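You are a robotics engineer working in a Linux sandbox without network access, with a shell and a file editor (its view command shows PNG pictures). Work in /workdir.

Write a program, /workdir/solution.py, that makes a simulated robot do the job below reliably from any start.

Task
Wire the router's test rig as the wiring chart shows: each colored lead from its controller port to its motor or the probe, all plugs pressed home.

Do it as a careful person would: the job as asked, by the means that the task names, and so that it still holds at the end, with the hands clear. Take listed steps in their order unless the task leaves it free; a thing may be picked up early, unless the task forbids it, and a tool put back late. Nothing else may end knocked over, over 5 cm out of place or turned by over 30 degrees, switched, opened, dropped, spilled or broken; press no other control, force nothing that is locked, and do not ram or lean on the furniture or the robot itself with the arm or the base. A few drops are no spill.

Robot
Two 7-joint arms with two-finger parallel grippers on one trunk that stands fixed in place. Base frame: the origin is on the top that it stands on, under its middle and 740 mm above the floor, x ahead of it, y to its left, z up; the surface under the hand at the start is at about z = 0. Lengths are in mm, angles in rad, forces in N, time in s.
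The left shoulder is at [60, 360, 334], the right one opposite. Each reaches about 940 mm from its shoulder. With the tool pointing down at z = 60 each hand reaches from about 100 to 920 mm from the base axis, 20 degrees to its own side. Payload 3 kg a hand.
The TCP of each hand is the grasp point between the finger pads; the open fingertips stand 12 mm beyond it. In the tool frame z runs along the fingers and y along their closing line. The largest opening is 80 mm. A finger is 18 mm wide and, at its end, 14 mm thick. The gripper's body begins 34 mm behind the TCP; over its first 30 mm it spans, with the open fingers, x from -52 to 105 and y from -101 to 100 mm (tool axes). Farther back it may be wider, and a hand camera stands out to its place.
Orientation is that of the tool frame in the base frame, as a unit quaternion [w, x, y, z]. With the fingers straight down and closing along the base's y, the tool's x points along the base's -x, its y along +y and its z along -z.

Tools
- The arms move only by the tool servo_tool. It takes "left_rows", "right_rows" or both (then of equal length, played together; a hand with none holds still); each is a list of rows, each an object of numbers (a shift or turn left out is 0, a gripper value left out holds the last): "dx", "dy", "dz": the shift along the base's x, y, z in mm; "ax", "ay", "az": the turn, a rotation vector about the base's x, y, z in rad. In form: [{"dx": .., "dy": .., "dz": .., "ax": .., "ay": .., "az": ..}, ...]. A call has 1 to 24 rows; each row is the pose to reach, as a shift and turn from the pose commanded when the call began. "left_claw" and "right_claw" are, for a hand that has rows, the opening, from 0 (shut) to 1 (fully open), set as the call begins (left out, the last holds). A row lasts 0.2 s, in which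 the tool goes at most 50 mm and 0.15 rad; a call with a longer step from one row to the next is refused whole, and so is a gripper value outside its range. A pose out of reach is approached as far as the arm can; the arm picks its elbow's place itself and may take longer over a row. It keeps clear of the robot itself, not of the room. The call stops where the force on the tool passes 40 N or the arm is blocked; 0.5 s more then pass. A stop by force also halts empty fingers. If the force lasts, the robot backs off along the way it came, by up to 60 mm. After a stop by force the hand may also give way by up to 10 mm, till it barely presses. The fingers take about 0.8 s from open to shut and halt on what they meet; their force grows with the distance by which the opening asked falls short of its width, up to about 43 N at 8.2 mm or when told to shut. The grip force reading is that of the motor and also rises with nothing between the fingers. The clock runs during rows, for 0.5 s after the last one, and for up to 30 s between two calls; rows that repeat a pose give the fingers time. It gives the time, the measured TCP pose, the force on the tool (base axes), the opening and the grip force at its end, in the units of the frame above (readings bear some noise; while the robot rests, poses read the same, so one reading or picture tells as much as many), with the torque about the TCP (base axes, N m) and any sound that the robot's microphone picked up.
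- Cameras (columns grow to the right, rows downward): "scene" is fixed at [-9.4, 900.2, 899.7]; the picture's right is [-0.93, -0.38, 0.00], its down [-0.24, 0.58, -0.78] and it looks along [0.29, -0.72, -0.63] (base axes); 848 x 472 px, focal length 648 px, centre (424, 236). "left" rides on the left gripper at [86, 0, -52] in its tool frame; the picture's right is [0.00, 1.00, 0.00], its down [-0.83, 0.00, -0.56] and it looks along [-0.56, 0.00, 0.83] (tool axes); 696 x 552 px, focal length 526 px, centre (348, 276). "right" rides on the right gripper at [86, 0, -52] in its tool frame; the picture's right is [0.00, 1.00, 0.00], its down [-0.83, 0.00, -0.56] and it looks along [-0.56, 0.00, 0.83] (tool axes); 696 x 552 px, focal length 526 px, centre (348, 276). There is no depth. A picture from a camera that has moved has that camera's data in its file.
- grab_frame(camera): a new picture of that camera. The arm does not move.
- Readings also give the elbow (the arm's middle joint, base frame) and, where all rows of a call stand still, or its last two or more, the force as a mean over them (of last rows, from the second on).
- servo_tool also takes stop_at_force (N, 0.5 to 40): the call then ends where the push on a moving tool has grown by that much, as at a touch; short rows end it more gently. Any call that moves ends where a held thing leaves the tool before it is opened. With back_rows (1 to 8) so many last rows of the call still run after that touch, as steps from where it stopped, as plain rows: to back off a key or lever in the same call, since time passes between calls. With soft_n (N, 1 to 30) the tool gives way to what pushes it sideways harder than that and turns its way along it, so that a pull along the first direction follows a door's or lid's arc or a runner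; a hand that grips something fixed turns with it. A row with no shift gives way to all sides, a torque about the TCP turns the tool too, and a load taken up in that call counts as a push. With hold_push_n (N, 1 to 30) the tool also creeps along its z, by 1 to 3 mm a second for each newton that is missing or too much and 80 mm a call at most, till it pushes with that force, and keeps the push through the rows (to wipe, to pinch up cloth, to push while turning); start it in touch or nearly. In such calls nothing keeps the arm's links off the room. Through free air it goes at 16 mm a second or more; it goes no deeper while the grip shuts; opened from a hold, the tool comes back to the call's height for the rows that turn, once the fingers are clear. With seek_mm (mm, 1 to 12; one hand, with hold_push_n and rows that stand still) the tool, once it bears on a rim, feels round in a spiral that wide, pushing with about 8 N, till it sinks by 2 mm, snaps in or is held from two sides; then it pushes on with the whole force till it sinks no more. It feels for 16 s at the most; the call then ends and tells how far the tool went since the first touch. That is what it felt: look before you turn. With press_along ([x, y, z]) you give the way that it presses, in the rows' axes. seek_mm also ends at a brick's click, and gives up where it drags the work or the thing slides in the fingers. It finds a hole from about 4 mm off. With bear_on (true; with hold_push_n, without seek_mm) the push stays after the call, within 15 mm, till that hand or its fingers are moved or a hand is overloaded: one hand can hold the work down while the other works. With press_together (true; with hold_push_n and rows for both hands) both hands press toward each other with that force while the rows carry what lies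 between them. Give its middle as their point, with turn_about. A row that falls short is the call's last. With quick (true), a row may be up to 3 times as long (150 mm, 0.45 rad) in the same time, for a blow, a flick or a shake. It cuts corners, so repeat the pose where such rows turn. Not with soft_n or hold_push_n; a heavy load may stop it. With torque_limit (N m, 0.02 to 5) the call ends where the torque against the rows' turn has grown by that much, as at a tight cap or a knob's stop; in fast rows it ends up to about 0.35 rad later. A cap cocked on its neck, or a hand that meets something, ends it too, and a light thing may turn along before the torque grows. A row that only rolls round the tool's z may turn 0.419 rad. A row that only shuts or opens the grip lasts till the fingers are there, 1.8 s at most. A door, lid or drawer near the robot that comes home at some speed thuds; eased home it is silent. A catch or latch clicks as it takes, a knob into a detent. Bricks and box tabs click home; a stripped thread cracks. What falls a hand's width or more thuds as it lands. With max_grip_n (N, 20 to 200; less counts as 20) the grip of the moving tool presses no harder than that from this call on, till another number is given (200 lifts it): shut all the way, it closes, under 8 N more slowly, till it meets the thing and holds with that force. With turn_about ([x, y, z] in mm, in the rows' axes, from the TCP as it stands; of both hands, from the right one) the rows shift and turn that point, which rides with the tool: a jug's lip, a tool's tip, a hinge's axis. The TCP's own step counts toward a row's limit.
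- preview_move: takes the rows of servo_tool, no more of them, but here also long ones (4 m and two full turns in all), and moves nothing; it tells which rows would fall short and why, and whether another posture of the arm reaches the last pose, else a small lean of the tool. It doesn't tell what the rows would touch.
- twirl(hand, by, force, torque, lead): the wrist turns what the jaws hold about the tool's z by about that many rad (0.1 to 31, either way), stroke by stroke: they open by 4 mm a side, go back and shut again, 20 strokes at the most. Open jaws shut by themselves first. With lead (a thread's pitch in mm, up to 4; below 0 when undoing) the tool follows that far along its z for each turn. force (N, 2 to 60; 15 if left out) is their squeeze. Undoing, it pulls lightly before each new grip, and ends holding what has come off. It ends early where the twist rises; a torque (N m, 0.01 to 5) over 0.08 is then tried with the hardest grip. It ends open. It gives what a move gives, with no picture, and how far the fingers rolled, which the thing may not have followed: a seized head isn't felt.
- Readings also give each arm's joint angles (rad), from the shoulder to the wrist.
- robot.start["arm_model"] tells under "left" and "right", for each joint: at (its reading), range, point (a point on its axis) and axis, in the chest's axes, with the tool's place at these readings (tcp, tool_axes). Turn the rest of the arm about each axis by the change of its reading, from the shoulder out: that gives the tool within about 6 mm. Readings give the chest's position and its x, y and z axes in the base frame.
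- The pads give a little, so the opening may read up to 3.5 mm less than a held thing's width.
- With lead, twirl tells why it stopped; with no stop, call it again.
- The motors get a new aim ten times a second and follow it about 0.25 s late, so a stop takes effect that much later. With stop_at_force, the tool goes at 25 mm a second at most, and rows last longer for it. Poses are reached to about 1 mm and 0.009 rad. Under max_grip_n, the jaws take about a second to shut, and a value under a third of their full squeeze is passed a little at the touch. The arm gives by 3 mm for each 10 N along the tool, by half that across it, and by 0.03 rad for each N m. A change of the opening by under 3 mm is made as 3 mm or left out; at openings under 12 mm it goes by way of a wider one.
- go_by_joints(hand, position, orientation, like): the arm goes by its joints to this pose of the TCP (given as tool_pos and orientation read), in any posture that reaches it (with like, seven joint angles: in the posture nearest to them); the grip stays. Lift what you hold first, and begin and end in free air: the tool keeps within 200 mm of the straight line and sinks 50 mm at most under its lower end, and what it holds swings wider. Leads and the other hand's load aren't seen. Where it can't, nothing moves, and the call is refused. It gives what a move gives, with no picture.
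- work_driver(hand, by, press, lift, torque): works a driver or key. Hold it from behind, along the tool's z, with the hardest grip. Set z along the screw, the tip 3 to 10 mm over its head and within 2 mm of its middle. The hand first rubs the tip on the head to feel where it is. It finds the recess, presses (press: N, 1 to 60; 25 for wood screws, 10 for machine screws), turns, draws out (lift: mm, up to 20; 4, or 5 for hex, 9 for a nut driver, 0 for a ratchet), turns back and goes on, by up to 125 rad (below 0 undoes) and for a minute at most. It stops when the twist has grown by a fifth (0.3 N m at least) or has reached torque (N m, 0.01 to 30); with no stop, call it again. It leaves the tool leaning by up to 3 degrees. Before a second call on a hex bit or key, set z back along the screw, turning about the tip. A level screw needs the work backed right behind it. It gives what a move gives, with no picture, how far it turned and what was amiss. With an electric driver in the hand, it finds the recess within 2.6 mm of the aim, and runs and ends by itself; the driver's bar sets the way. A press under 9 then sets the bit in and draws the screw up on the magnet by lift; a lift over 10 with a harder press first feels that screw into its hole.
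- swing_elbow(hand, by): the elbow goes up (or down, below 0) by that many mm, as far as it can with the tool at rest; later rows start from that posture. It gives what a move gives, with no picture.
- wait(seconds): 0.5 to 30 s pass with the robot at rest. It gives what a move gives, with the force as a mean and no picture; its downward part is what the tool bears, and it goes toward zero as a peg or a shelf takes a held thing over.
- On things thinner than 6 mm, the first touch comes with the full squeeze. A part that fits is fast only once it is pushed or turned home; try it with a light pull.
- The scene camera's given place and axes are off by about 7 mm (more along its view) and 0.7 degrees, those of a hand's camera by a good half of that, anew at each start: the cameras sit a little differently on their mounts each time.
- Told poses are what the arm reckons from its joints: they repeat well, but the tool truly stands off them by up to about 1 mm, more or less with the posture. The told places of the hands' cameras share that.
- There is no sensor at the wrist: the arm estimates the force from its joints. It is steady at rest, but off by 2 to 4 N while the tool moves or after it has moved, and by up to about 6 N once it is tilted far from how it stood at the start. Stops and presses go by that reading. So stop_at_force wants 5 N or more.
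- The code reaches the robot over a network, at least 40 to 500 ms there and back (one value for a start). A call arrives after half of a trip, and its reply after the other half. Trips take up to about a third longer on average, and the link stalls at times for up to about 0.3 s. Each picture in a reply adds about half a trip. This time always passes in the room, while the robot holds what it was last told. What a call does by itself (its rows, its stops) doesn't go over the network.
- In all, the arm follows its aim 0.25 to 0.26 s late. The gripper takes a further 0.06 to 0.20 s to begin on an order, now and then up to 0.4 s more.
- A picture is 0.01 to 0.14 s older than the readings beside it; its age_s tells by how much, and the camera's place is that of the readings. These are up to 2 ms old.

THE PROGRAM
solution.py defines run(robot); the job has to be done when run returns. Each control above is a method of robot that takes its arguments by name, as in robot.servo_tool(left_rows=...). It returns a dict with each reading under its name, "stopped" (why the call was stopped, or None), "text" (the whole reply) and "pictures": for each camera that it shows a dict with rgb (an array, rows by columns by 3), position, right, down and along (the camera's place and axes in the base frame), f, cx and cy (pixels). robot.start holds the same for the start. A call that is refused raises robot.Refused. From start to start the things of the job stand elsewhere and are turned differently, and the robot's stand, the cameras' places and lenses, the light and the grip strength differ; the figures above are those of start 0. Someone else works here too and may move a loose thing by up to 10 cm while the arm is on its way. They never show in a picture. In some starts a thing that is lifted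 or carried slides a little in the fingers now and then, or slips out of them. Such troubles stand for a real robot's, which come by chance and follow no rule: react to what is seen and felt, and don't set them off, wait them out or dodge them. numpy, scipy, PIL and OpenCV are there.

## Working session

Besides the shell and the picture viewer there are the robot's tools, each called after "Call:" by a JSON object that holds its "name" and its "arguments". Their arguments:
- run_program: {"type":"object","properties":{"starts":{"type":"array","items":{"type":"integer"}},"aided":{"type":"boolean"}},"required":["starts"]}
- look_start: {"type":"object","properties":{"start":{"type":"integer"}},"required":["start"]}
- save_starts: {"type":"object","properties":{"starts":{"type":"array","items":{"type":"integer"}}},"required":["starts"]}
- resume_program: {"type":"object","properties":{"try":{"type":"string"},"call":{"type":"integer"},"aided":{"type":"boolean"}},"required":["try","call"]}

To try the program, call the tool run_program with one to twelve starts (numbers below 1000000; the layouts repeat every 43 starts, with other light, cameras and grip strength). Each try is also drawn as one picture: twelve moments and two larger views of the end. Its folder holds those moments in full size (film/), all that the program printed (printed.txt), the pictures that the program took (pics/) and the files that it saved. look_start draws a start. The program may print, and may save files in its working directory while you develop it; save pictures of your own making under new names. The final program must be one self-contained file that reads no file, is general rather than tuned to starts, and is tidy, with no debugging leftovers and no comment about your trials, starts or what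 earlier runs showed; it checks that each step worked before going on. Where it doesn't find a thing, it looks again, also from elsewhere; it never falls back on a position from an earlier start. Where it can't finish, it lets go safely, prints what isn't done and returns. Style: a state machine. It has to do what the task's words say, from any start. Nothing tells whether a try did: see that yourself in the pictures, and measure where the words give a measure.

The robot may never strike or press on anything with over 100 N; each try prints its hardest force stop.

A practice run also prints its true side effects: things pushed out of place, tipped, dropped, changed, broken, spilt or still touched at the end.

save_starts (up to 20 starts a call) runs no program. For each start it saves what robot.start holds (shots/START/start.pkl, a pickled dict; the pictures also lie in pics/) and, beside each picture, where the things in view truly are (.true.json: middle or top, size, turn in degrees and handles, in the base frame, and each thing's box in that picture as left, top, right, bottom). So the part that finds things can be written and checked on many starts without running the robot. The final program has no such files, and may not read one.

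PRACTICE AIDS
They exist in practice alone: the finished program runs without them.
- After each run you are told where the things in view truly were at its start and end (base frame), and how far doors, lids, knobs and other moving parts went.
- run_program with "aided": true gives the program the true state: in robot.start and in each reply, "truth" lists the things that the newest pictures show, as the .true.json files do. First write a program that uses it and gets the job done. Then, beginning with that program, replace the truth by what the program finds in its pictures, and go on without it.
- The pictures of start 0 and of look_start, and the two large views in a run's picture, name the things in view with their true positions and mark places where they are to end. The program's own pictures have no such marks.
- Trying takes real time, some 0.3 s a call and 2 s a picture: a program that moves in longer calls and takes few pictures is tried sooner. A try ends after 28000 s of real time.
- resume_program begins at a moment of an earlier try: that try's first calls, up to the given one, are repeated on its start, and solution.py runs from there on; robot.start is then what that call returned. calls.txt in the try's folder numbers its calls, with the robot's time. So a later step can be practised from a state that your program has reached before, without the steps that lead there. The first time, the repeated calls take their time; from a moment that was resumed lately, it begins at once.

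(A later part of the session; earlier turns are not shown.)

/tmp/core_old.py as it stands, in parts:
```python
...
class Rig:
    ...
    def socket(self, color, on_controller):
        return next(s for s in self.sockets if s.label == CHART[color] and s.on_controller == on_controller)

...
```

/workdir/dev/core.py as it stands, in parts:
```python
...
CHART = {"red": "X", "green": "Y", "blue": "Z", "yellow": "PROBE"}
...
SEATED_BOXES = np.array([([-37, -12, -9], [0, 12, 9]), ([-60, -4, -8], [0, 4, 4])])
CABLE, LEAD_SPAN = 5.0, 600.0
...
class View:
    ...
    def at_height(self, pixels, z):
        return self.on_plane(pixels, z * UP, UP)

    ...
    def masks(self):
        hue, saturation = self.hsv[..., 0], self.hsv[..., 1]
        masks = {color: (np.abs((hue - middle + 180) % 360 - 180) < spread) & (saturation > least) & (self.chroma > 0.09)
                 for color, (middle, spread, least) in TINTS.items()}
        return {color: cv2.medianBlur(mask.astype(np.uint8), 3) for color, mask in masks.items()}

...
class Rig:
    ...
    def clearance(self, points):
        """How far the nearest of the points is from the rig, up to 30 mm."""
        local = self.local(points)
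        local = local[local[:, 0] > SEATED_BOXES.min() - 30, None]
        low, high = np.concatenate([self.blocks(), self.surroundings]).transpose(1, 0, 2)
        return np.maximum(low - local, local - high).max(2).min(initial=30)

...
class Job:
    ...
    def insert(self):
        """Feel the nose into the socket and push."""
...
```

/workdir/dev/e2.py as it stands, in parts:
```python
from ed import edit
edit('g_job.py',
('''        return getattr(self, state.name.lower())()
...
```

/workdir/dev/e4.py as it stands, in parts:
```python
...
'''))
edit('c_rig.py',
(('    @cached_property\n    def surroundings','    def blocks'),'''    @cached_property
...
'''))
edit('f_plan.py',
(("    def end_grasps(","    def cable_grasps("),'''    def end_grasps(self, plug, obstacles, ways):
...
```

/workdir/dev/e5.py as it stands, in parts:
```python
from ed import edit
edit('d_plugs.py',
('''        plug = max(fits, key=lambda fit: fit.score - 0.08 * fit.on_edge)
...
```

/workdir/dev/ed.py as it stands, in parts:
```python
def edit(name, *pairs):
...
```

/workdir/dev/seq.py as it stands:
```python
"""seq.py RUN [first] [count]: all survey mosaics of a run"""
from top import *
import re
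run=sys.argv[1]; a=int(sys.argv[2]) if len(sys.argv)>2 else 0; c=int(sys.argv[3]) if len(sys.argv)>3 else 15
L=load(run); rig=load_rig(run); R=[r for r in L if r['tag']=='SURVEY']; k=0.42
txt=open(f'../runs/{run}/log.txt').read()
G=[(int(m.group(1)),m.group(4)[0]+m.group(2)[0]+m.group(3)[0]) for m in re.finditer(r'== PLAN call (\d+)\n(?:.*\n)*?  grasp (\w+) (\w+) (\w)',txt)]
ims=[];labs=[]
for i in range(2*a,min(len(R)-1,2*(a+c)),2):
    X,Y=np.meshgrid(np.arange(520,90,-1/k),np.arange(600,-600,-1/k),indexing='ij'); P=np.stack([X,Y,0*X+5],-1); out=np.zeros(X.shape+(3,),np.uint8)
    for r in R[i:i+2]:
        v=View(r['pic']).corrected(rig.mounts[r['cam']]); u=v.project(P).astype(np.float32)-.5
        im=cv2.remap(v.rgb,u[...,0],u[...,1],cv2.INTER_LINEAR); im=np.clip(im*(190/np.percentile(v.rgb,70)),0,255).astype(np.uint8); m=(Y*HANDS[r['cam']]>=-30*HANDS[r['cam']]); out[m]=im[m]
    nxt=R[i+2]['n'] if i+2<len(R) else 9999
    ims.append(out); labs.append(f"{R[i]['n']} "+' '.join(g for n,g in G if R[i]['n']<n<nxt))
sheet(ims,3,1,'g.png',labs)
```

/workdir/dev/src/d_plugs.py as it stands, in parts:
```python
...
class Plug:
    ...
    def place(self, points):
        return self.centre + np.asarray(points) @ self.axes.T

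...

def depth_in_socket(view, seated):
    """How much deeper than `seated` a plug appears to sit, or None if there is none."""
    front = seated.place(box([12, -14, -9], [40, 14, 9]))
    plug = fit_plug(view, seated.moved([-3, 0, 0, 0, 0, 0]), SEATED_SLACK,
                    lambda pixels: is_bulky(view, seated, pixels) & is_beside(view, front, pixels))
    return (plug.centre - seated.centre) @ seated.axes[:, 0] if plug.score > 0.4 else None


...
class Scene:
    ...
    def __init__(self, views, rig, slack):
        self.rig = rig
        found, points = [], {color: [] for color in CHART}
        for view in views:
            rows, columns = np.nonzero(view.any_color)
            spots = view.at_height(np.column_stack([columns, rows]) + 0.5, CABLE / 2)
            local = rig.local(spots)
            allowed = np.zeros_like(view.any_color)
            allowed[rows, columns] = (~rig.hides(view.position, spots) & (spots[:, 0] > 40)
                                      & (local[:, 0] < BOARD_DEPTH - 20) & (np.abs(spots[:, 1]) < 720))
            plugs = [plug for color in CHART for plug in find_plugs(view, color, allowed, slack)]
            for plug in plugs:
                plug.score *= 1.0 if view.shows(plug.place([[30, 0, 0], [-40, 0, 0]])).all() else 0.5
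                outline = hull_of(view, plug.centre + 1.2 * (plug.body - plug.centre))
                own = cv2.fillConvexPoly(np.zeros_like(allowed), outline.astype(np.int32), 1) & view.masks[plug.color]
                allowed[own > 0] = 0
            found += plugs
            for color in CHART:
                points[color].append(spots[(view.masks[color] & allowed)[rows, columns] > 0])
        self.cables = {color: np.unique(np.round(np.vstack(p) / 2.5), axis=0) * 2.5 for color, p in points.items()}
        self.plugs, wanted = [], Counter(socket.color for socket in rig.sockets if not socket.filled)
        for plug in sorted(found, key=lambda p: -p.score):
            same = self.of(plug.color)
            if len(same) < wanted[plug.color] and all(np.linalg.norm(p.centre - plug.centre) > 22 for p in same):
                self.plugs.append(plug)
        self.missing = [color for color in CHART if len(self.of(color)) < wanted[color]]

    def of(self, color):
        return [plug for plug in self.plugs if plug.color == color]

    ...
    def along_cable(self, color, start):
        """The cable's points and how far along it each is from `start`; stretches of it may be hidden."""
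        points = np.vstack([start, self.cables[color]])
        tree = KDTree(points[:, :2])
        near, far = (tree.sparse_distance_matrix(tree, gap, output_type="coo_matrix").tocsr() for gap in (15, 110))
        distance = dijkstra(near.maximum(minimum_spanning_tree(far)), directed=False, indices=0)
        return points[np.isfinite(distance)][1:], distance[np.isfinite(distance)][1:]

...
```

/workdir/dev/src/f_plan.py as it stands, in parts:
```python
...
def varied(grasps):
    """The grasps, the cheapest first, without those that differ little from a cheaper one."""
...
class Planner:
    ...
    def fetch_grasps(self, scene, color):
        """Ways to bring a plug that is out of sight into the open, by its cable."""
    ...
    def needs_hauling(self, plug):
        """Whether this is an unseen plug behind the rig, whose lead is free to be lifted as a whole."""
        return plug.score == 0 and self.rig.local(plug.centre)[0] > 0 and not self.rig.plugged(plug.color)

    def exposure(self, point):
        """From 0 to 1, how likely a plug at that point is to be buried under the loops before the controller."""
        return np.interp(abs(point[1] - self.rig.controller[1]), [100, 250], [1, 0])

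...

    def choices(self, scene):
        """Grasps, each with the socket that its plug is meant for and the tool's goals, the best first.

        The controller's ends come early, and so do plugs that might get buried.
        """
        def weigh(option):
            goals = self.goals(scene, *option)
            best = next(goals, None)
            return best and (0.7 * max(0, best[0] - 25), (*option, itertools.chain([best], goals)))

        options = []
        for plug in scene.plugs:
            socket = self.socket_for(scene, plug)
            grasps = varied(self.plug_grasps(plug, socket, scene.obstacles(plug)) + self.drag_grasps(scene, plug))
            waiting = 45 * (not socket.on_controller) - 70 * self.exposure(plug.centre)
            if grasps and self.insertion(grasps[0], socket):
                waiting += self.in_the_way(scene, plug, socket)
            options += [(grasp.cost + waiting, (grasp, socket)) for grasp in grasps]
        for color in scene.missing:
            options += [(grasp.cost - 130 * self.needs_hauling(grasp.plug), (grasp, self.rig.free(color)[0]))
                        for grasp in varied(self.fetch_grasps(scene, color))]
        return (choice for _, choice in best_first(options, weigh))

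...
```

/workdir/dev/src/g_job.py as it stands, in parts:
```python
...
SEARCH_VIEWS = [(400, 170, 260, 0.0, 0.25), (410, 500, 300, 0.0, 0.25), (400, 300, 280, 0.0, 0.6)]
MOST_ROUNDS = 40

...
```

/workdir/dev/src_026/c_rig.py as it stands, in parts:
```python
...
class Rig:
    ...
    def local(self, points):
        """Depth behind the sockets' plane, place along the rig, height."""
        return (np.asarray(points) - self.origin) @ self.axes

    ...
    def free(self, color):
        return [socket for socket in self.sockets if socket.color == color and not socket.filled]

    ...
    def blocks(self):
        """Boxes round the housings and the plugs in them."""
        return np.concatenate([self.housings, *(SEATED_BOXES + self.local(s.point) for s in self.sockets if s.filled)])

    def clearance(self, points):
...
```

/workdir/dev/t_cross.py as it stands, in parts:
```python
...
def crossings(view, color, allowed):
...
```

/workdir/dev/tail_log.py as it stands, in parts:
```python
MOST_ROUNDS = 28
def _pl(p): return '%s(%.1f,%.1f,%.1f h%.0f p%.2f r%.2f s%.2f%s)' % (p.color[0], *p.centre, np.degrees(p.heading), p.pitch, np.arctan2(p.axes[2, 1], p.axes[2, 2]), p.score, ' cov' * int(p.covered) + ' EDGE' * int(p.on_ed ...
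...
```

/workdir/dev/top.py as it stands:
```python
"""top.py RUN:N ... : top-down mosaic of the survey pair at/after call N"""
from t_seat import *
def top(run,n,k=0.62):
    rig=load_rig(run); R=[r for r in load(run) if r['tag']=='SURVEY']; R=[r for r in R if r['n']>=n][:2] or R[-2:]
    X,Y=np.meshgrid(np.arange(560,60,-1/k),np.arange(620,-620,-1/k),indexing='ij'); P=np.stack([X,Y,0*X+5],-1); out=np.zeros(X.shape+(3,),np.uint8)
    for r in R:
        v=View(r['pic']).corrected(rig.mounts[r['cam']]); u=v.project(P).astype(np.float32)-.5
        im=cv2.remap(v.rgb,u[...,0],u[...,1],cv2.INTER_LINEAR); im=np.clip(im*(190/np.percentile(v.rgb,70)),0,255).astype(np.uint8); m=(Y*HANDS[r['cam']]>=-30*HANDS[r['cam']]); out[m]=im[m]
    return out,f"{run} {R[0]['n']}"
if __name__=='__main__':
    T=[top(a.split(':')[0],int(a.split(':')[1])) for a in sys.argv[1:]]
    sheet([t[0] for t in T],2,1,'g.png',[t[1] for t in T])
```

View /workdir/dev/g.png

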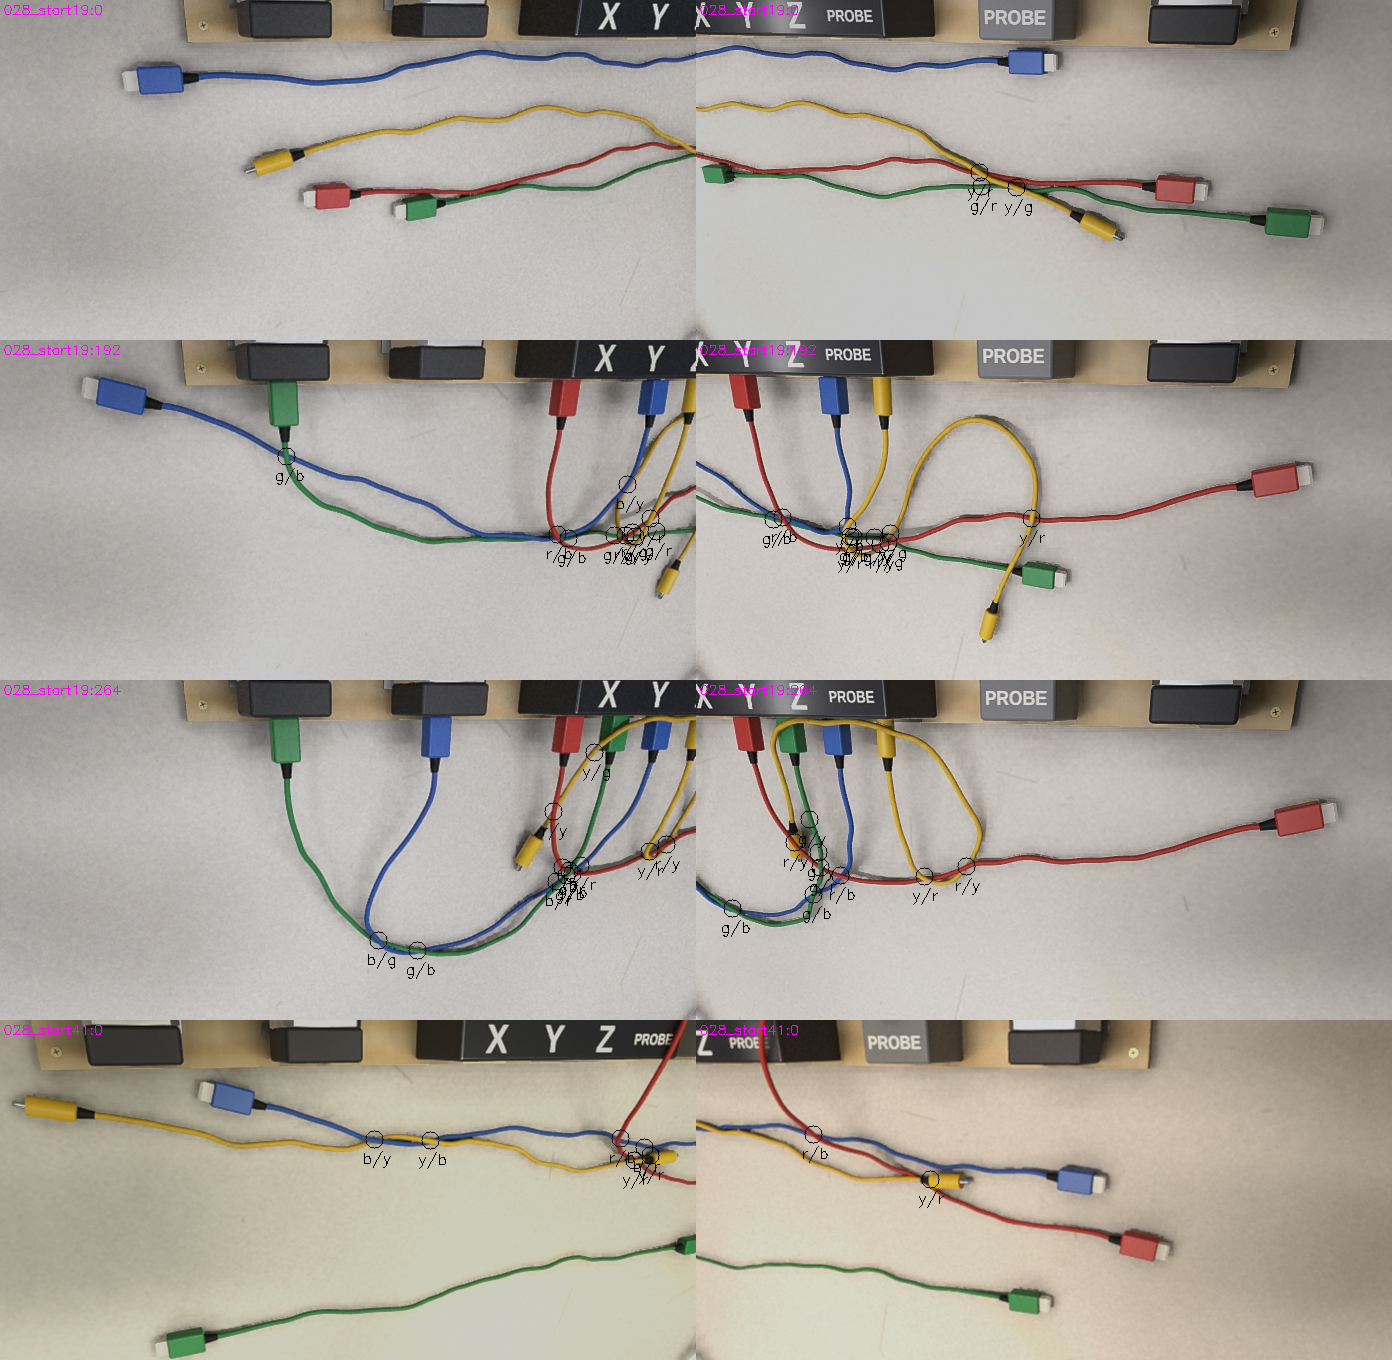

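```bash
cd /workdir/dev; nproc; cat > /tmp/e3.py <<'EOF'
import sys; sys.path.insert(0,'/workdir/dev')
from ed import edit
edit('c_rig.py',
('''        """Boxes round the housings and the plugs in them."""
        return np.concatenate([self.housings, *(SEATED_BOXES + self.local(s.point) for s in self.sockets if s.filled)])
''','''        """Boxes round the housings and the plugs that are home in them."""
        plugs = [SEATED_BOXES + self.local(s.point) for s in self.sockets if s.filled and not s.loose]
        return np.concatenate([self.housings, *plugs])
'''))
edit('d_plugs.py',
('''def depth_in_socket(view, seated):''','''def find_crossings(view, color):
    """Where other leads run over this one, so that its color is broken off: pairs of their color and a point."""
    _, pieces, sizes, _ = cv2.connectedComponentsWithStats(view.masks[color])
    pieces = np.where(sizes[pieces, cv2.CC_STAT_AREA] > 25, pieces, 0).astype(np.uint16)
    window = np.ones((31, 31), np.uint8)
    between_two = cv2.dilate(pieces, window) > cv2.erode(pieces - 1, window).astype(int) + 1
    return [(other, view.at_height(pixel, CABLE)) for other in CHART if other != color
            for pixel in cv2.connectedComponentsWithStats(view.masks[other] * between_two)[3][1:]]


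def depth_in_socket(view, seated):'''),
('''        self.rig = rig
        found, points''','''        self.rig = rig
        self.crossings = {color: [hit for view in views for hit in find_crossings(view, color)] for color in CHART}
        found, points'''))
edit('f_plan.py',
('''    def choices(self, scene):''','''    def pinning(self, scene, plug):
        """What it costs that lifting this end of a lead would throw aside a loose end that lies across it."""
        points, lengths = scene.along_cable(plug.color, plug.place([-30, 0, 0]))
        costs = [0]
        for color, crossing in scene.crossings[plug.color] if len(points) else []:
            along = lengths[np.argmin(np.linalg.norm(points - crossing, axis=1))]
            lifted = 3 if self.needs_hauling(plug) else np.interp(along, [130, 330], [1, 0])
            costs += [80 * lifted * np.interp(np.linalg.norm(other.centre - crossing), [180, 380], [1, 0])
                      for other in scene.of(color)]
        return max(costs)

    def choices(self, scene):'''),
('''            waiting = 45 * (not socket.on_controller) - 70 * self.exposure(plug.centre)
''','''            waiting = 45 * (not socket.on_controller) - 70 * self.exposure(plug.centre) + self.pinning(scene, plug)
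'''),
('''            options += [(grasp.cost - 130 * self.needs_hauling(grasp.plug), (grasp, self.rig.free(color)[0]))
                        for grasp in varied(self.fetch_grasps(scene, color))]
''','''            for grasp in varied(self.fetch_grasps(scene, color)):
                waiting = self.pinning(scene, grasp.plug) - 130 * self.needs_hauling(grasp.plug)
                options.append((grasp.cost + waiting, (grasp, self.rig.free(color)[0])))
'''))
EOF
python3 /tmp/e3.py && ./build.sh log; python3 t_plan.py 3 028_start19:0 028_start19:135 028_start19:164 028_start19:192 028_start41:0 028_start41:74
```

```text
2
built 1740
028_start19 0 [] 00000000
   red [338. 258.]   X ctl SIDES  back right [338. 255.] 8 -> [454.  47.] 0 2.6s
   blue [ 455. -225.]   Z ctl ENDS   left [ 447. -225.] 35 -> [ 250. -169.] 29 5.0s
   blue [ 455. -225.]   Z ctl ENDS   right [ 447. -225.] 39 -> [240. -68.] 30 7.5s
028_start19 135 [] 00010100
   green [ 337. -449.]   Y ctl SIDES   right [ 337. -446.] 38 -> [454.  -4.] 0 1.7s
   yellow [349. 310.]   PROBE ctl SIDES  back right [349. 307.] 8 -> [ 454. -108.] 0 2.7s
   yellow [349. 310.]   PROBE ctl SIDES   left [349. 307.] 18 -> [ 454. -108.] 0 2.7s
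028_start19 164 [] 00110100
   green [317. 168.]   Y  SIDES  back right [317. 165.] 9 -> [455. 305.] 0 2.2s
   green [317. 168.]   Y  SIDES   left [317. 165.] 12 -> [455. 305.] 0 2.2s
   yellow [ 276. -370.]   PROBE  SIDES  back left [ 278. -369.] 12 -> [ 454. -240.] 0 2.2s
028_start19 192 [] 00110101
   yellow [ 233. -182.]   PROBE  SIDES   left [ 236. -183.] 6 -> [ 454. -240.] 0 1.3s
   yellow [ 233. -182.]   PROBE  SIDES  back left [ 236. -183.] 9 -> [ 454. -240.] 0 1.3s
   blue [464. 417.]   Z  SIDES   left [463. 414.] 3 -> [454. 179.] 0 1.3s
028_start41 0 ['red'] 00000000
   green [ 247. -222.]   Y ctl SIDES  back left [ 247. -219.] 10 -> [455.  95.] 0 2.3s
   green [ 247. -222.]   Y ctl ENDS   left [ 255. -222.] 37 -> [ 274. -221.] 19 2.9s
   green [ 247. -222.]   Y ctl ENDS   left [ 242. -222.] 47 -> [ 261. -222.] 21 4.0s
028_start41 74 [] 00000000
   red [378. 180.]   X ctl SIDES   right [375. 178.] 11 -> [455. 147.] 0 2.2s
   red [378. 180.]   X ctl SIDES  back right [375. 178.] 14 -> [455. 147.] 0 2.2s
   red [378. 180.]   X ctl SIDES   left [375. 178.] 15 -> [455. 147.] 0 2.2s
```

```bash
cd /workdir/dev; cat > /tmp/e4.py <<'EOF'
import sys; sys.path.insert(0,'/workdir/dev')
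from ed import edit
edit('d_plugs.py',
('''            found += plugs
''','''            found += [plug for plug in plugs if rig.local(plug.centre)[0] < 20 or rig.clearance([plug.centre]) > 0]
'''))
edit('f_plan.py',
(('''        costs = [0]
        for color, crossing''','''    def choices(self, scene):'''),
'''        costs = [0]
        for color, crossing in scene.crossings[plug.color]:
            along = lengths[np.linalg.norm(points - crossing, axis=1) < 25].min(initial=LEAD_SPAN)
            lifted = 3 if self.needs_hauling(plug) else np.interp(along, [130, 330], [1, 0])
            costs += [80 * lifted * np.interp(np.linalg.norm(other.centre - crossing), [180, 380], [1, 0])
                      for other in scene.of(color)]
        return max(costs)

'''))
edit('g_job.py',('MOST_ROUNDS = 40','MOST_ROUNDS = 50'))
EOF
python3 /tmp/e4.py && sed -i 's/^MOST_ROUNDS = 28/MOST_ROUNDS = 34/' tail_log.py && ./build.sh log; python3 t_plan.py 2 028_start19:192 028_start41:0 028_start41:74
```

```text
built 1740
028_start19 192 [] 00110101
   yellow [ 233. -182.]   PROBE  SIDES   left [ 236. -183.] 6 -> [ 454. -240.] 0 1.5s
   yellow [ 233. -182.]   PROBE  SIDES  back left [ 236. -183.] 9 -> [ 454. -240.] 0 1.5s
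028_start41 0 ['red'] 00000000
   green [ 247. -222.]   Y ctl SIDES  back left [ 247. -219.] 10 -> [455.  95.] 0 3.3s
   green [ 247. -222.]   Y ctl ENDS   left [ 255. -222.] 37 -> [ 274. -221.] 19 4.5s
028_start41 74 ['yellow'] 00000000
   red [378. 180.]   X ctl SIDES   right [375. 178.] 11 -> [455. 147.] 0 2.8s
   red [378. 180.]   X ctl SIDES  back right [375. 178.] 14 -> [455. 147.] 0 2.8s
```

Call:
{"name": "run_program", "arguments": {"starts": [41,84,19,62,42,32,29,33,1,3,4,5], "aided": true}}

```text
start 41: the program ran to its end; ended at 970 s after 504 calls; force stops 0; side effects: none; picture: runs/029_start41/film.png
truly, at the start (base frame, mm): green lead middle [241.0, 87.0, 3.0]; green plug middle [234.0, 395.0, 8.0], turned 1.0 degrees; green plug middle [248.0, -221.0, 8.0], turned -179.0 degrees; yellow lead middle [395.0, 164.0, 4.0]; yellow plug middle [444.0, 467.0, 7.0], turned -12.0 degrees; yellow plug middle [365.0, -140.0, 8.0], turned -177.0 degrees; red lead middle [427.0, -110.0, 37.0]; red plug middle [620.0, -134.0, 19.0], turned 176.0 degrees; red plug middle [321.0, -331.0, 8.0], turned 173.0 degrees; blue lead middle [400.0, 35.0, 4.0]; blue plug middle [447.0, 338.0, 8.0], turned -16.0 degrees; blue plug middle [376.0, -272.0, 8.0], turned 176.0 degrees; wiring chart middle [732.0, 33.0, 133.0], turned -89.0 degrees
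truly, at the end (base frame, mm): green lead middle [340.0, 202.0, 20.0]; green plug middle [458.0, 405.0, 46.0], turned -90.0 degrees; green plug middle [458.0, 96.0, 46.0], turned -89.0 degrees; yellow lead middle [320.0, -79.0, 20.0]; yellow plug middle [458.0, -7.0, 46.0], turned -92.0 degrees; yellow plug middle [457.0, -140.0, 46.0], turned -90.0 degrees; red lead middle [338.0, -67.0, 22.0]; red plug middle [457.0, 147.0, 46.0], turned -86.0 degrees; red plug middle [458.0, -265.0, 46.0], turned -90.0 degrees; blue lead middle [402.0, 94.0, 19.0]; blue plug middle [458.0, 280.0, 46.0], turned 90.0 degrees; blue plug middle [458.0, 44.0, 46.0], turned -90.0 degrees
 ?r@42 gSbx+ ?r@80 bEx ?r@116 bSbx+ ?r@155 gE ?r@192 yS+ ?r@229 rHAULx ?@269 rSbx+ ?@304 rSx+ ?@338 yE ?@371 ySbx+ gE bEx bSbx+ gS+ | t=969.1 real 2175

start 84: the program ran to its end; ended at 932 s after 511 calls; force stops 0; side effects: none; picture: runs/029_start84/film.png
truly, at the start (base frame, mm): green lead middle [241.0, 87.0, 3.0]; green plug middle [234.0, 395.0, 8.0], turned 1.0 degrees; green plug middle [248.0, -221.0, 8.0], turned -179.0 degrees; yellow lead middle [395.0, 164.0, 4.0]; yellow plug middle [444.0, 467.0, 7.0], turned -12.0 degrees; yellow plug middle [365.0, -140.0, 8.0], turned -177.0 degrees; red lead middle [427.0, -110.0, 37.0]; red plug middle [620.0, -134.0, 19.0], turned 176.0 degrees; red plug middle [321.0, -331.0, 8.0], turned 173.0 degrees; blue lead middle [400.0, 35.0, 4.0]; blue plug middle [447.0, 338.0, 8.0], turned -16.0 degrees; blue plug middle [376.0, -272.0, 8.0], turned 176.0 degrees; wiring chart middle [732.0, 33.0, 133.0], turned -89.0 degrees; calculator middle [680.0, 630.0, 10.0], turned -102.0 degrees
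truly, at the end (base frame, mm): green lead middle [327.0, 225.0, 21.0]; green plug middle [458.0, 405.0, 46.0], turned -90.0 degrees; green plug middle [458.0, 95.0, 46.0], turned -89.0 degrees; yellow lead middle [327.0, -63.0, 22.0]; yellow plug middle [457.0, -7.0, 46.0], turned -93.0 degrees; yellow plug middle [456.0, -140.0, 46.0], turned -90.0 degrees; red lead middle [343.0, -60.0, 25.0]; red plug middle [458.0, 149.0, 46.0], turned -93.0 degrees; red plug middle [458.0, -265.0, 46.0], turned -90.0 degrees; blue lead middle [404.0, 95.0, 19.0]; blue plug middle [458.0, 280.0, 47.0], turned 90.0 degrees; blue plug middle [458.0, 44.0, 46.0], turned -90.0 degrees
 ?r@42 gSbx+ ?r@80 bEx ?r@116 bSbx+ ?r@155 gE ?r@192 yS+ ?r@228 rHAULx ?@268 rSbx+ ?@304 rSx+ ?@338 yE ?@369 ySbx+ bEx bSbx+ gE ?@485 gS+ | t=931.0 real 2066

start 19: the program ran to its end; ended at 561 s after 319 calls; force stops 0; side effects: none; picture: runs/029_start19/film.png
truly, at the start (base frame, mm): green lead middle [329.0, -141.0, 3.0]; green plug middle [317.0, 167.0, 8.0], turned 3.0 degrees; green plug middle [339.0, -448.0, 8.0], turned -178.0 degrees; yellow lead middle [382.0, 4.0, 4.0]; yellow plug middle [373.0, 308.0, 7.0], turned 13.0 degrees; yellow plug middle [314.0, -293.0, 8.0], turned 159.0 degrees; red lead middle [343.0, -51.0, 3.0]; red plug middle [338.0, 256.0, 8.0], turned -2.0 degrees; red plug middle [357.0, -358.0, 8.0], turned -179.0 degrees; blue lead middle [450.0, 83.0, 3.0]; blue plug middle [444.0, 391.0, 8.0], turned 1.0 degrees; blue plug middle [456.0, -225.0, 8.0], turned -179.0 degrees; wiring chart middle [722.0, 71.0, 133.0], turned -89.0 degrees
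truly, at the end (base frame, mm): green lead middle [353.0, 87.0, 29.0]; green plug middle [458.0, 304.0, 46.0], turned -89.0 degrees; green plug middle [458.0, -4.0, 46.0], turned -89.0 degrees; yellow lead middle [358.0, -93.0, 35.0]; yellow plug middle [458.0, -107.0, 46.0], turned -91.0 degrees; yellow plug middle [458.0, -240.0, 47.0], turned 91.0 degrees; red lead middle [338.0, -153.0, 20.0]; red plug middle [458.0, 48.0, 46.0], turned -89.0 degrees; red plug middle [458.0, -365.0, 46.0], turned -90.0 degrees; blue lead middle [330.0, 12.0, 23.0]; blue plug middle [458.0, 180.0, 46.0], turned -89.0 degrees; blue plug middle [458.0, -56.0, 46.0], turned -89.0 degrees
 rSbx+ bEx bSbx+ gS+ bS+ yE ySbx+ gSx+ ySbx+ rE rS+ | t=559.5 real 1348

start 62: the program ran to its end; ended at 1645 s after 750 calls; force stops 0; side effects: none; picture: runs/029_start62/film.png
truly, at the start (base frame, mm): green lead middle [329.0, -141.0, 3.0]; green plug middle [317.0, 167.0, 8.0], turned 3.0 degrees; green plug middle [339.0, -448.0, 8.0], turned -178.0 degrees; yellow lead middle [382.0, 4.0, 4.0]; yellow plug middle [373.0, 308.0, 7.0], turned 13.0 degrees; yellow plug middle [314.0, -293.0, 8.0], turned 159.0 degrees; red lead middle [343.0, -51.0, 3.0]; red plug middle [338.0, 256.0, 8.0], turned -2.0 degrees; red plug middle [357.0, -358.0, 8.0], turned -179.0 degrees; blue lead middle [450.0, 83.0, 3.0]; blue plug middle [444.0, 391.0, 8.0], turned 1.0 degrees; blue plug middle [456.0, -225.0, 8.0], turned -179.0 degrees; wiring chart middle [722.0, 71.0, 133.0], turned -89.0 degrees
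truly, at the end (base frame, mm): green lead middle [357.0, 85.0, 26.0]; green plug middle [458.0, 305.0, 46.0], turned -89.0 degrees; green plug middle [458.0, -5.0, 46.0], turned -88.0 degrees; yellow lead middle [351.0, 89.0, 39.0]; yellow plug middle [458.0, -108.0, 46.0], turned -91.0 degrees; yellow plug middle [417.0, 254.0, 14.0], turned -175.0 degrees; red lead middle [356.0, -122.0, 34.0]; red plug middle [457.0, 49.0, 46.0], turned -92.0 degrees; red plug middle [458.0, -364.0, 46.0], turned 89.0 degrees; blue lead middle [326.0, 16.0, 23.0]; blue plug middle [458.0, 180.0, 46.0], turned -89.0 degrees; blue plug middle [456.0, -54.0, 47.0], turned -94.0 degrees
Not done: the yellow lead is not plugged into the probe.
 rSbx+ bEx bSbx+ gS+ bS+ yE ySbx+ gSx!INSP@218 gSx!INSP@230 gEx gSbx+ yCx yCx!GRAS@325 yCx!GRAS@344 yC!GRAS@363 yCx!GRAS@383 yCx RESEAT@417+ rSx+ yCx!GRAS@471 yCx!GRAS@490 yCx!GRAS@509 yC!GRAS@528 yCx!GRAS@549 yCx!WITH@568 yCx!GRAS@579 yC!GRAS@598 yC!GRAS@616 yCx!GRAS@635 yCx!GRAS@655 yCx!WITH@673 yCx!GRAS@684 yCx!GRAS@703 yC!GRAS@722 yC!GRAS@742 | t=1644.2 real 3209

start 42: the program ran to its end; ended at 806 s after 420 calls; force stops 0; side effects: none; picture: runs/029_start42/film.png
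truly, at the start (base frame, mm): green lead middle [251.0, 83.0, 3.0]; green plug middle [286.0, 389.0, 8.0], turned -6.0 degrees; yellow lead middle [400.0, -83.0, 3.0]; yellow plug middle [442.0, 220.0, 7.0], turned -3.0 degrees; yellow plug middle [368.0, -389.0, 7.0], turned 170.0 degrees; red lead middle [446.0, -170.0, 3.0]; red plug middle [460.0, 137.0, 8.0], turned -2.0 degrees; red plug middle [438.0, -476.0, 8.0], turned -174.0 degrees; blue lead middle [411.0, -70.0, 5.0]; blue plug middle [385.0, 230.0, 8.0], turned -8.0 degrees; blue plug middle [452.0, -374.0, 8.0], turned -178.0 degrees; wiring chart middle [714.0, 14.0, 133.0], turned -91.0 degrees
truly, at the end (base frame, mm): green lead middle [317.0, 138.0, 18.0]; green plug middle [458.0, 305.0, 46.0], turned -89.0 degrees; green plug middle [458.0, -5.0, 46.0], turned -89.0 degrees; yellow lead middle [371.0, -112.0, 25.0]; yellow plug middle [458.0, -108.0, 46.0], turned -91.0 degrees; yellow plug middle [457.0, -239.0, 46.0], turned 88.0 degrees; red lead middle [353.0, -183.0, 19.0]; red plug middle [458.0, 47.0, 46.0], turned -89.0 degrees; red plug middle [458.0, -365.0, 46.0], turned -90.0 degrees; blue lead middle [368.0, 35.0, 19.0]; blue plug middle [458.0, 180.0, 46.0], turned -89.0 degrees; blue plug middle [458.0, -56.0, 47.0], turned -90.0 degrees
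 gSbx+ rEx rSbx+ yEx ySbx+ bE bSbx+ gE gSx+ yS+ bE bEx!WITH@337 bR-1 bSbx+ rS+ | t=804.3 real 1824

start 32: the program ran to its end; ended at 1110 s after 583 calls; force stops 0; side effects: none; picture: runs/029_start32/film.png
truly, at the start (base frame, mm): green lead middle [288.0, -173.0, 3.0]; green plug middle [231.0, 130.0, 8.0], turned 11.0 degrees; green plug middle [345.0, -475.0, 8.0], turned -169.0 degrees; yellow lead middle [337.0, -64.0, 3.0]; yellow plug middle [328.0, 244.0, 7.0], turned 2.0 degrees; yellow plug middle [346.0, -372.0, 7.0], turned -178.0 degrees; red lead middle [450.0, -47.0, 3.0]; red plug middle [460.0, 261.0, 8.0], turned -2.0 degrees; red plug middle [441.0, -354.0, 8.0], turned 178.0 degrees; blue lead middle [405.0, -4.0, 3.0]; blue plug middle [417.0, 304.0, 8.0], turned -2.0 degrees; blue plug middle [395.0, -312.0, 8.0], turned 178.0 degrees; wiring chart middle [720.0, 19.0, 133.0], turned -92.0 degrees; calculator middle [680.0, 530.0, 10.0], turned -102.0 degrees
truly, at the end (base frame, mm): green lead middle [352.0, 91.0, 21.0]; green plug middle [458.0, 304.0, 46.0], turned -87.0 degrees; green plug middle [457.0, -6.0, 46.0], turned -84.0 degrees; yellow lead middle [307.0, -163.0, 27.0]; yellow plug middle [458.0, -108.0, 45.0], turned -90.0 degrees; yellow plug middle [458.0, -239.0, 46.0], turned -92.0 degrees; red lead middle [343.0, -160.0, 16.0]; red plug middle [458.0, 48.0, 46.0], turned -90.0 degrees; red plug middle [458.0, -365.0, 46.0], turned -90.0 degrees; blue lead middle [308.0, 68.0, 20.0]; blue plug middle [458.0, 180.0, 46.0], turned -91.0 degrees; blue plug middle [458.0, -56.0, 46.0], turned -90.0 degrees
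 ySbx+ rEx rSbx+ bEx gSbx+ gSx+ yCx!WITH@194 yCx RESEAT@224+ bEx bE bCx bSbx+ bEx ySx+ rE rS+ ?@451 bCx RESEAT@477+ bSx!WITH@502 bR1x bR-1 bSx+ | t=1109.3 real 2228

start 29: the program ran to its end; ended at 898 s after 482 calls; force stops 0; side effects: none; picture: runs/029_start29/film.png
truly, at the start (base frame, mm): green lead middle [229.0, -79.0, 3.0]; green plug middle [209.0, 228.0, 8.0], turned 4.0 degrees; green plug middle [250.0, -386.0, 8.0], turned -176.0 degrees; yellow lead middle [380.0, -69.0, 4.0]; yellow plug middle [374.0, 239.0, 8.0], turned 1.0 degrees; yellow plug middle [388.0, -376.0, 7.0], turned -179.0 degrees; red lead middle [445.0, -14.0, 3.0]; red plug middle [443.0, 292.0, 8.0], turned -1.0 degrees; red plug middle [435.0, -319.0, 8.0], turned 179.0 degrees; blue lead middle [400.0, 57.0, 4.0]; blue plug middle [341.0, 359.0, 8.0], turned 10.0 degrees; blue plug middle [456.0, -246.0, 8.0], turned -173.0 degrees; wiring chart middle [721.0, -54.0, 133.0], turned -90.0 degrees; insulating tape middle [690.0, -610.0, 10.0], turned -90.0 degrees
truly, at the end (base frame, mm): green lead middle [327.0, 111.0, 24.0]; green plug middle [458.0, 305.0, 46.0], turned -90.0 degrees; green plug middle [458.0, -4.0, 46.0], turned -89.0 degrees; yellow lead middle [315.0, -129.0, 21.0]; yellow plug middle [458.0, -108.0, 46.0], turned -90.0 degrees; yellow plug middle [458.0, -240.0, 46.0], turned -90.0 degrees; red lead middle [341.0, -156.0, 19.0]; red plug middle [458.0, 48.0, 46.0], turned -90.0 degrees; red plug middle [458.0, -365.0, 46.0], turned -91.0 degrees; blue lead middle [309.0, 58.0, 17.0]; blue plug middle [458.0, 180.0, 46.0], turned -90.0 degrees; blue plug middle [458.0, -56.0, 46.0], turned -89.0 degrees
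 ?@27 bEx bSbx+ ?@84 rEx rSbx+ ?@143 gE gSx+ ?@203 yE ?@233 ySbx+ ?@265 rE rS+ RESEAT@319+ ?@338 yEx ?@370 bS+ ?@403 ySbx+ gCx gSx+ | t=897.0 real 1860

start 33: the program ran to its end; ended at 709 s after 411 calls; force stops 0; side effects: none; picture: runs/029_start33/film.png
truly, at the start (base frame, mm): green lead middle [259.0, -160.0, 3.0]; green plug middle [243.0, 148.0, 8.0], turned 3.0 degrees; green plug middle [274.0, -467.0, 8.0], turned -177.0 degrees; yellow lead middle [363.0, 53.0, 4.0]; yellow plug middle [423.0, -244.0, 8.0], turned -154.0 degrees; red lead middle [374.0, -129.0, 5.0]; red plug middle [453.0, 161.0, 8.0], turned -30.0 degrees; red plug middle [338.0, -433.0, 8.0], turned 174.0 degrees; blue lead middle [410.0, -3.0, 3.0]; blue plug middle [457.0, -306.0, 8.0], turned -173.0 degrees; wiring chart middle [709.0, -83.0, 133.0], turned -90.0 degrees
truly, at the end (base frame, mm): green lead middle [314.0, 153.0, 19.0]; green plug middle [458.0, 305.0, 46.0], turned -90.0 degrees; green plug middle [458.0, -4.0, 46.0], turned -90.0 degrees; yellow lead middle [307.0, -147.0, 18.0]; yellow plug middle [458.0, -108.0, 46.0], turned -90.0 degrees; yellow plug middle [458.0, -240.0, 46.0], turned -90.0 degrees; red lead middle [339.0, -157.0, 18.0]; red plug middle [458.0, 47.0, 46.0], turned -89.0 degrees; red plug middle [458.0, -365.0, 46.0], turned -90.0 degrees; blue lead middle [384.0, 28.0, 19.0]; blue plug middle [458.0, 180.0, 46.0], turned -90.0 degrees; blue plug middle [458.0, -56.0, 47.0], turned -90.0 degrees
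 ySbx+ rEx rSbx+ bE gSbx+ gSbx+ bCx bSbx+ bEx bSx!WITH@277 bSbx+ yEx rS+ yE ySx+ | t=708.0 real 1617

start 1: the program ran to its end; ended at 2186 s after 898 calls; force stops 0; side effects: none; picture: runs/029_start1/film.png
truly, at the start (base frame, mm): green lead middle [360.0, -138.0, 4.0]; green plug middle [416.0, 160.0, 8.0], turned 3.0 degrees; green plug middle [307.0, -440.0, 8.0], turned 171.0 degrees; yellow lead middle [310.0, 49.0, 3.0]; yellow plug middle [321.0, 357.0, 7.0], turned -2.0 degrees; yellow plug middle [299.0, -258.0, 7.0], turned 178.0 degrees; red lead middle [349.0, -80.0, 4.0]; red plug middle [338.0, 226.0, 8.0], turned 1.0 degrees; red plug middle [378.0, -386.0, 8.0], turned -172.0 degrees; blue lead middle [398.0, 43.0, 3.0]; blue plug middle [392.0, 351.0, 8.0], turned 1.0 degrees; blue plug middle [406.0, -265.0, 8.0], turned -179.0 degrees; wiring chart middle [735.0, -5.0, 133.0], turned -90.0 degrees; insulating tape middle [690.0, -610.0, 10.0], turned -90.0 degrees
truly, at the end (base frame, mm): green lead middle [342.0, 121.0, 16.0]; green plug middle [457.0, 303.0, 45.0], turned -86.0 degrees; green plug middle [447.0, -24.0, 17.0], turned -44.0 degrees; yellow lead middle [316.0, -132.0, 19.0]; yellow plug middle [457.0, -108.0, 45.0], turned -91.0 degrees; yellow plug middle [457.0, -241.0, 45.0], turned -89.0 degrees; red lead middle [319.0, -185.0, 14.0]; red plug middle [444.0, 25.0, 9.0], turned -70.0 degrees; red plug middle [458.0, -365.0, 46.0], turned -91.0 degrees; blue lead middle [383.0, 45.0, 27.0]; blue plug middle [458.0, 180.0, 46.0], turned 90.0 degrees; blue plug middle [457.0, -58.0, 46.0], turned -86.0 degrees
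 ySbx+ rSbx+ bEx bSbx+ rE gEx gSbx+ rS+ gSbx+ ySx+ bR-1 bR1x bR1x bR-1x bR1 bR-1x bR1x bSxe bSx!WITH@520 bR-1x bR1 bSbe bR-1x bSxe bSbe bSxe bR1 bSbe bEe bR-1x bR1x bCxe bC!WITH@871 bS+ | t=2184.8 real 4385

start 3: the program ran to its end; ended at 775 s after 428 calls; force stops 0; side effects: none; picture: runs/029_start3/film.png
truly, at the start (base frame, mm): green lead middle [204.0, 124.0, 3.0]; green plug middle [212.0, 432.0, 8.0], turned -1.0 degrees; yellow lead middle [318.0, 160.0, 3.0]; yellow plug middle [344.0, 467.0, 7.0], turned -5.0 degrees; red lead middle [370.0, -58.0, 3.0]; red plug middle [354.0, 250.0, 8.0], turned 3.0 degrees; red plug middle [387.0, -365.0, 8.0], turned -177.0 degrees; blue lead middle [417.0, 56.0, 3.0]; blue plug middle [387.0, 362.0, 8.0], turned 6.0 degrees; blue plug middle [448.0, -251.0, 8.0], turned -174.0 degrees; wiring chart middle [719.0, 22.0, 133.0], turned -90.0 degrees
truly, at the end (base frame, mm): green lead middle [320.0, 221.0, 23.0]; green plug middle [458.0, 405.0, 46.0], turned -90.0 degrees; green plug middle [458.0, 96.0, 46.0], turned -89.0 degrees; yellow lead middle [354.0, 12.0, 27.0]; yellow plug middle [458.0, -8.0, 46.0], turned -90.0 degrees; yellow plug middle [458.0, -140.0, 46.0], turned -90.0 degrees; red lead middle [338.0, -57.0, 18.0]; red plug middle [458.0, 148.0, 46.0], turned -90.0 degrees; red plug middle [458.0, -265.0, 46.0], turned -91.0 degrees; blue lead middle [322.0, 169.0, 18.0]; blue plug middle [458.0, 280.0, 46.0], turned -90.0 degrees; blue plug middle [458.0, 44.0, 46.0], turned -90.0 degrees
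 rSbx+ gSbx+ yS+ ySx+ bEx bSbx+ rSbx+ bE bS+ gE!INSP@282 gE!INSP@295 gE!INSP@308 gE!INSP@321 gE!INSP@334 gE!INSP@347 gCx gCx gS+ | t=774.3 real 1724

start 4: the program ran to its end; ended at 811 s after 448 calls; force stops 0; side effects: none; picture: runs/029_start4/film.png
truly, at the start (base frame, mm): green lead middle [223.0, -55.0, 3.0]; green plug middle [247.0, 252.0, 8.0], turned -4.0 degrees; green plug middle [200.0, -363.0, 8.0], turned 176.0 degrees; yellow lead middle [393.0, -39.0, 3.0]; yellow plug middle [354.0, 264.0, 7.0], turned 7.0 degrees; yellow plug middle [443.0, -341.0, 7.0], turned -172.0 degrees; red lead middle [419.0, -109.0, 4.0]; red plug middle [412.0, 194.0, 8.0], turned -7.0 degrees; red plug middle [400.0, -412.0, 8.0], turned 170.0 degrees; blue lead middle [430.0, 19.0, 4.0]; blue plug middle [458.0, 324.0, 8.0], turned -6.0 degrees; blue plug middle [387.0, -284.0, 8.0], turned 174.0 degrees; wiring chart middle [719.0, -30.0, 133.0], turned -93.0 degrees
truly, at the end (base frame, mm): green lead middle [313.0, 151.0, 21.0]; green plug middle [458.0, 305.0, 46.0], turned -90.0 degrees; green plug middle [458.0, -4.0, 46.0], turned -90.0 degrees; yellow lead middle [318.0, -134.0, 19.0]; yellow plug middle [458.0, -108.0, 46.0], turned -90.0 degrees; yellow plug middle [458.0, -240.0, 46.0], turned -90.0 degrees; red lead middle [338.0, -150.0, 22.0]; red plug middle [458.0, 48.0, 46.0], turned -89.0 degrees; red plug middle [458.0, -365.0, 46.0], turned -90.0 degrees; blue lead middle [317.0, 88.0, 19.0]; blue plug middle [458.0, 180.0, 46.0], turned -91.0 degrees; blue plug middle [458.0, -56.0, 46.0], turned -90.0 degrees
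 ySbx+ rEx rS+ gCx gSbx+ bEx bSbx+ gE gSx+ bEx bSbx+ rE yCx ySx+ rE rS+ | t=810.2 real 1753

start 5: the program ran to its end; ended at 675 s after 348 calls; force stops 0; side effects: none; picture: runs/029_start5/film.png
truly, at the start (base frame, mm): green lead middle [239.0, -182.0, 3.0]; green plug middle [240.0, 126.0, 8.0], turned 0.0 degrees; green plug middle [238.0, -490.0, 8.0], turned 180.0 degrees; yellow lead middle [326.0, 15.0, 4.0]; yellow plug middle [396.0, 311.0, 7.0], turned -19.0 degrees; yellow plug middle [275.0, -286.0, 7.0], turned 169.0 degrees; red lead middle [378.0, 69.0, 3.0]; red plug middle [333.0, 372.0, 8.0], turned 3.0 degrees; red plug middle [425.0, -234.0, 8.0], turned -172.0 degrees; blue lead middle [369.0, -59.0, 4.0]; blue plug middle [430.0, 242.0, 8.0], turned -11.0 degrees; blue plug middle [345.0, -365.0, 8.0], turned 180.0 degrees; wiring chart middle [711.0, -13.0, 133.0], turned -89.0 degrees; insulating tape middle [690.0, -610.0, 10.0], turned -90.0 degrees
truly, at the end (base frame, mm): green lead middle [315.0, 141.0, 20.0]; green plug middle [458.0, 305.0, 46.0], turned -90.0 degrees; green plug middle [458.0, -5.0, 46.0], turned -89.0 degrees; yellow lead middle [333.0, -105.0, 23.0]; yellow plug middle [458.0, -108.0, 46.0], turned -91.0 degrees; yellow plug middle [458.0, -240.0, 46.0], turned -90.0 degrees; red lead middle [339.0, -158.0, 22.0]; red plug middle [458.0, 48.0, 47.0], turned -89.0 degrees; red plug middle [458.0, -365.0, 46.0], turned -91.0 degrees; blue lead middle [312.0, 50.0, 19.0]; blue plug middle [458.0, 179.0, 47.0], turned -89.0 degrees; blue plug middle [458.0, -57.0, 46.0], turned -89.0 degrees
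 bSbx+ rEx rS+ gE rSbx+ gS+ yE ySbx+ bEx gSx+ bSbx+ ySbx+ | t=674.0 real 1525
```

```bash
cd /workdir/dev; python3 seq.py 029_start62 5 15; cp g.png g2.png; python3 seq.py 029_start1 6 18
```

```text
(no output)
```

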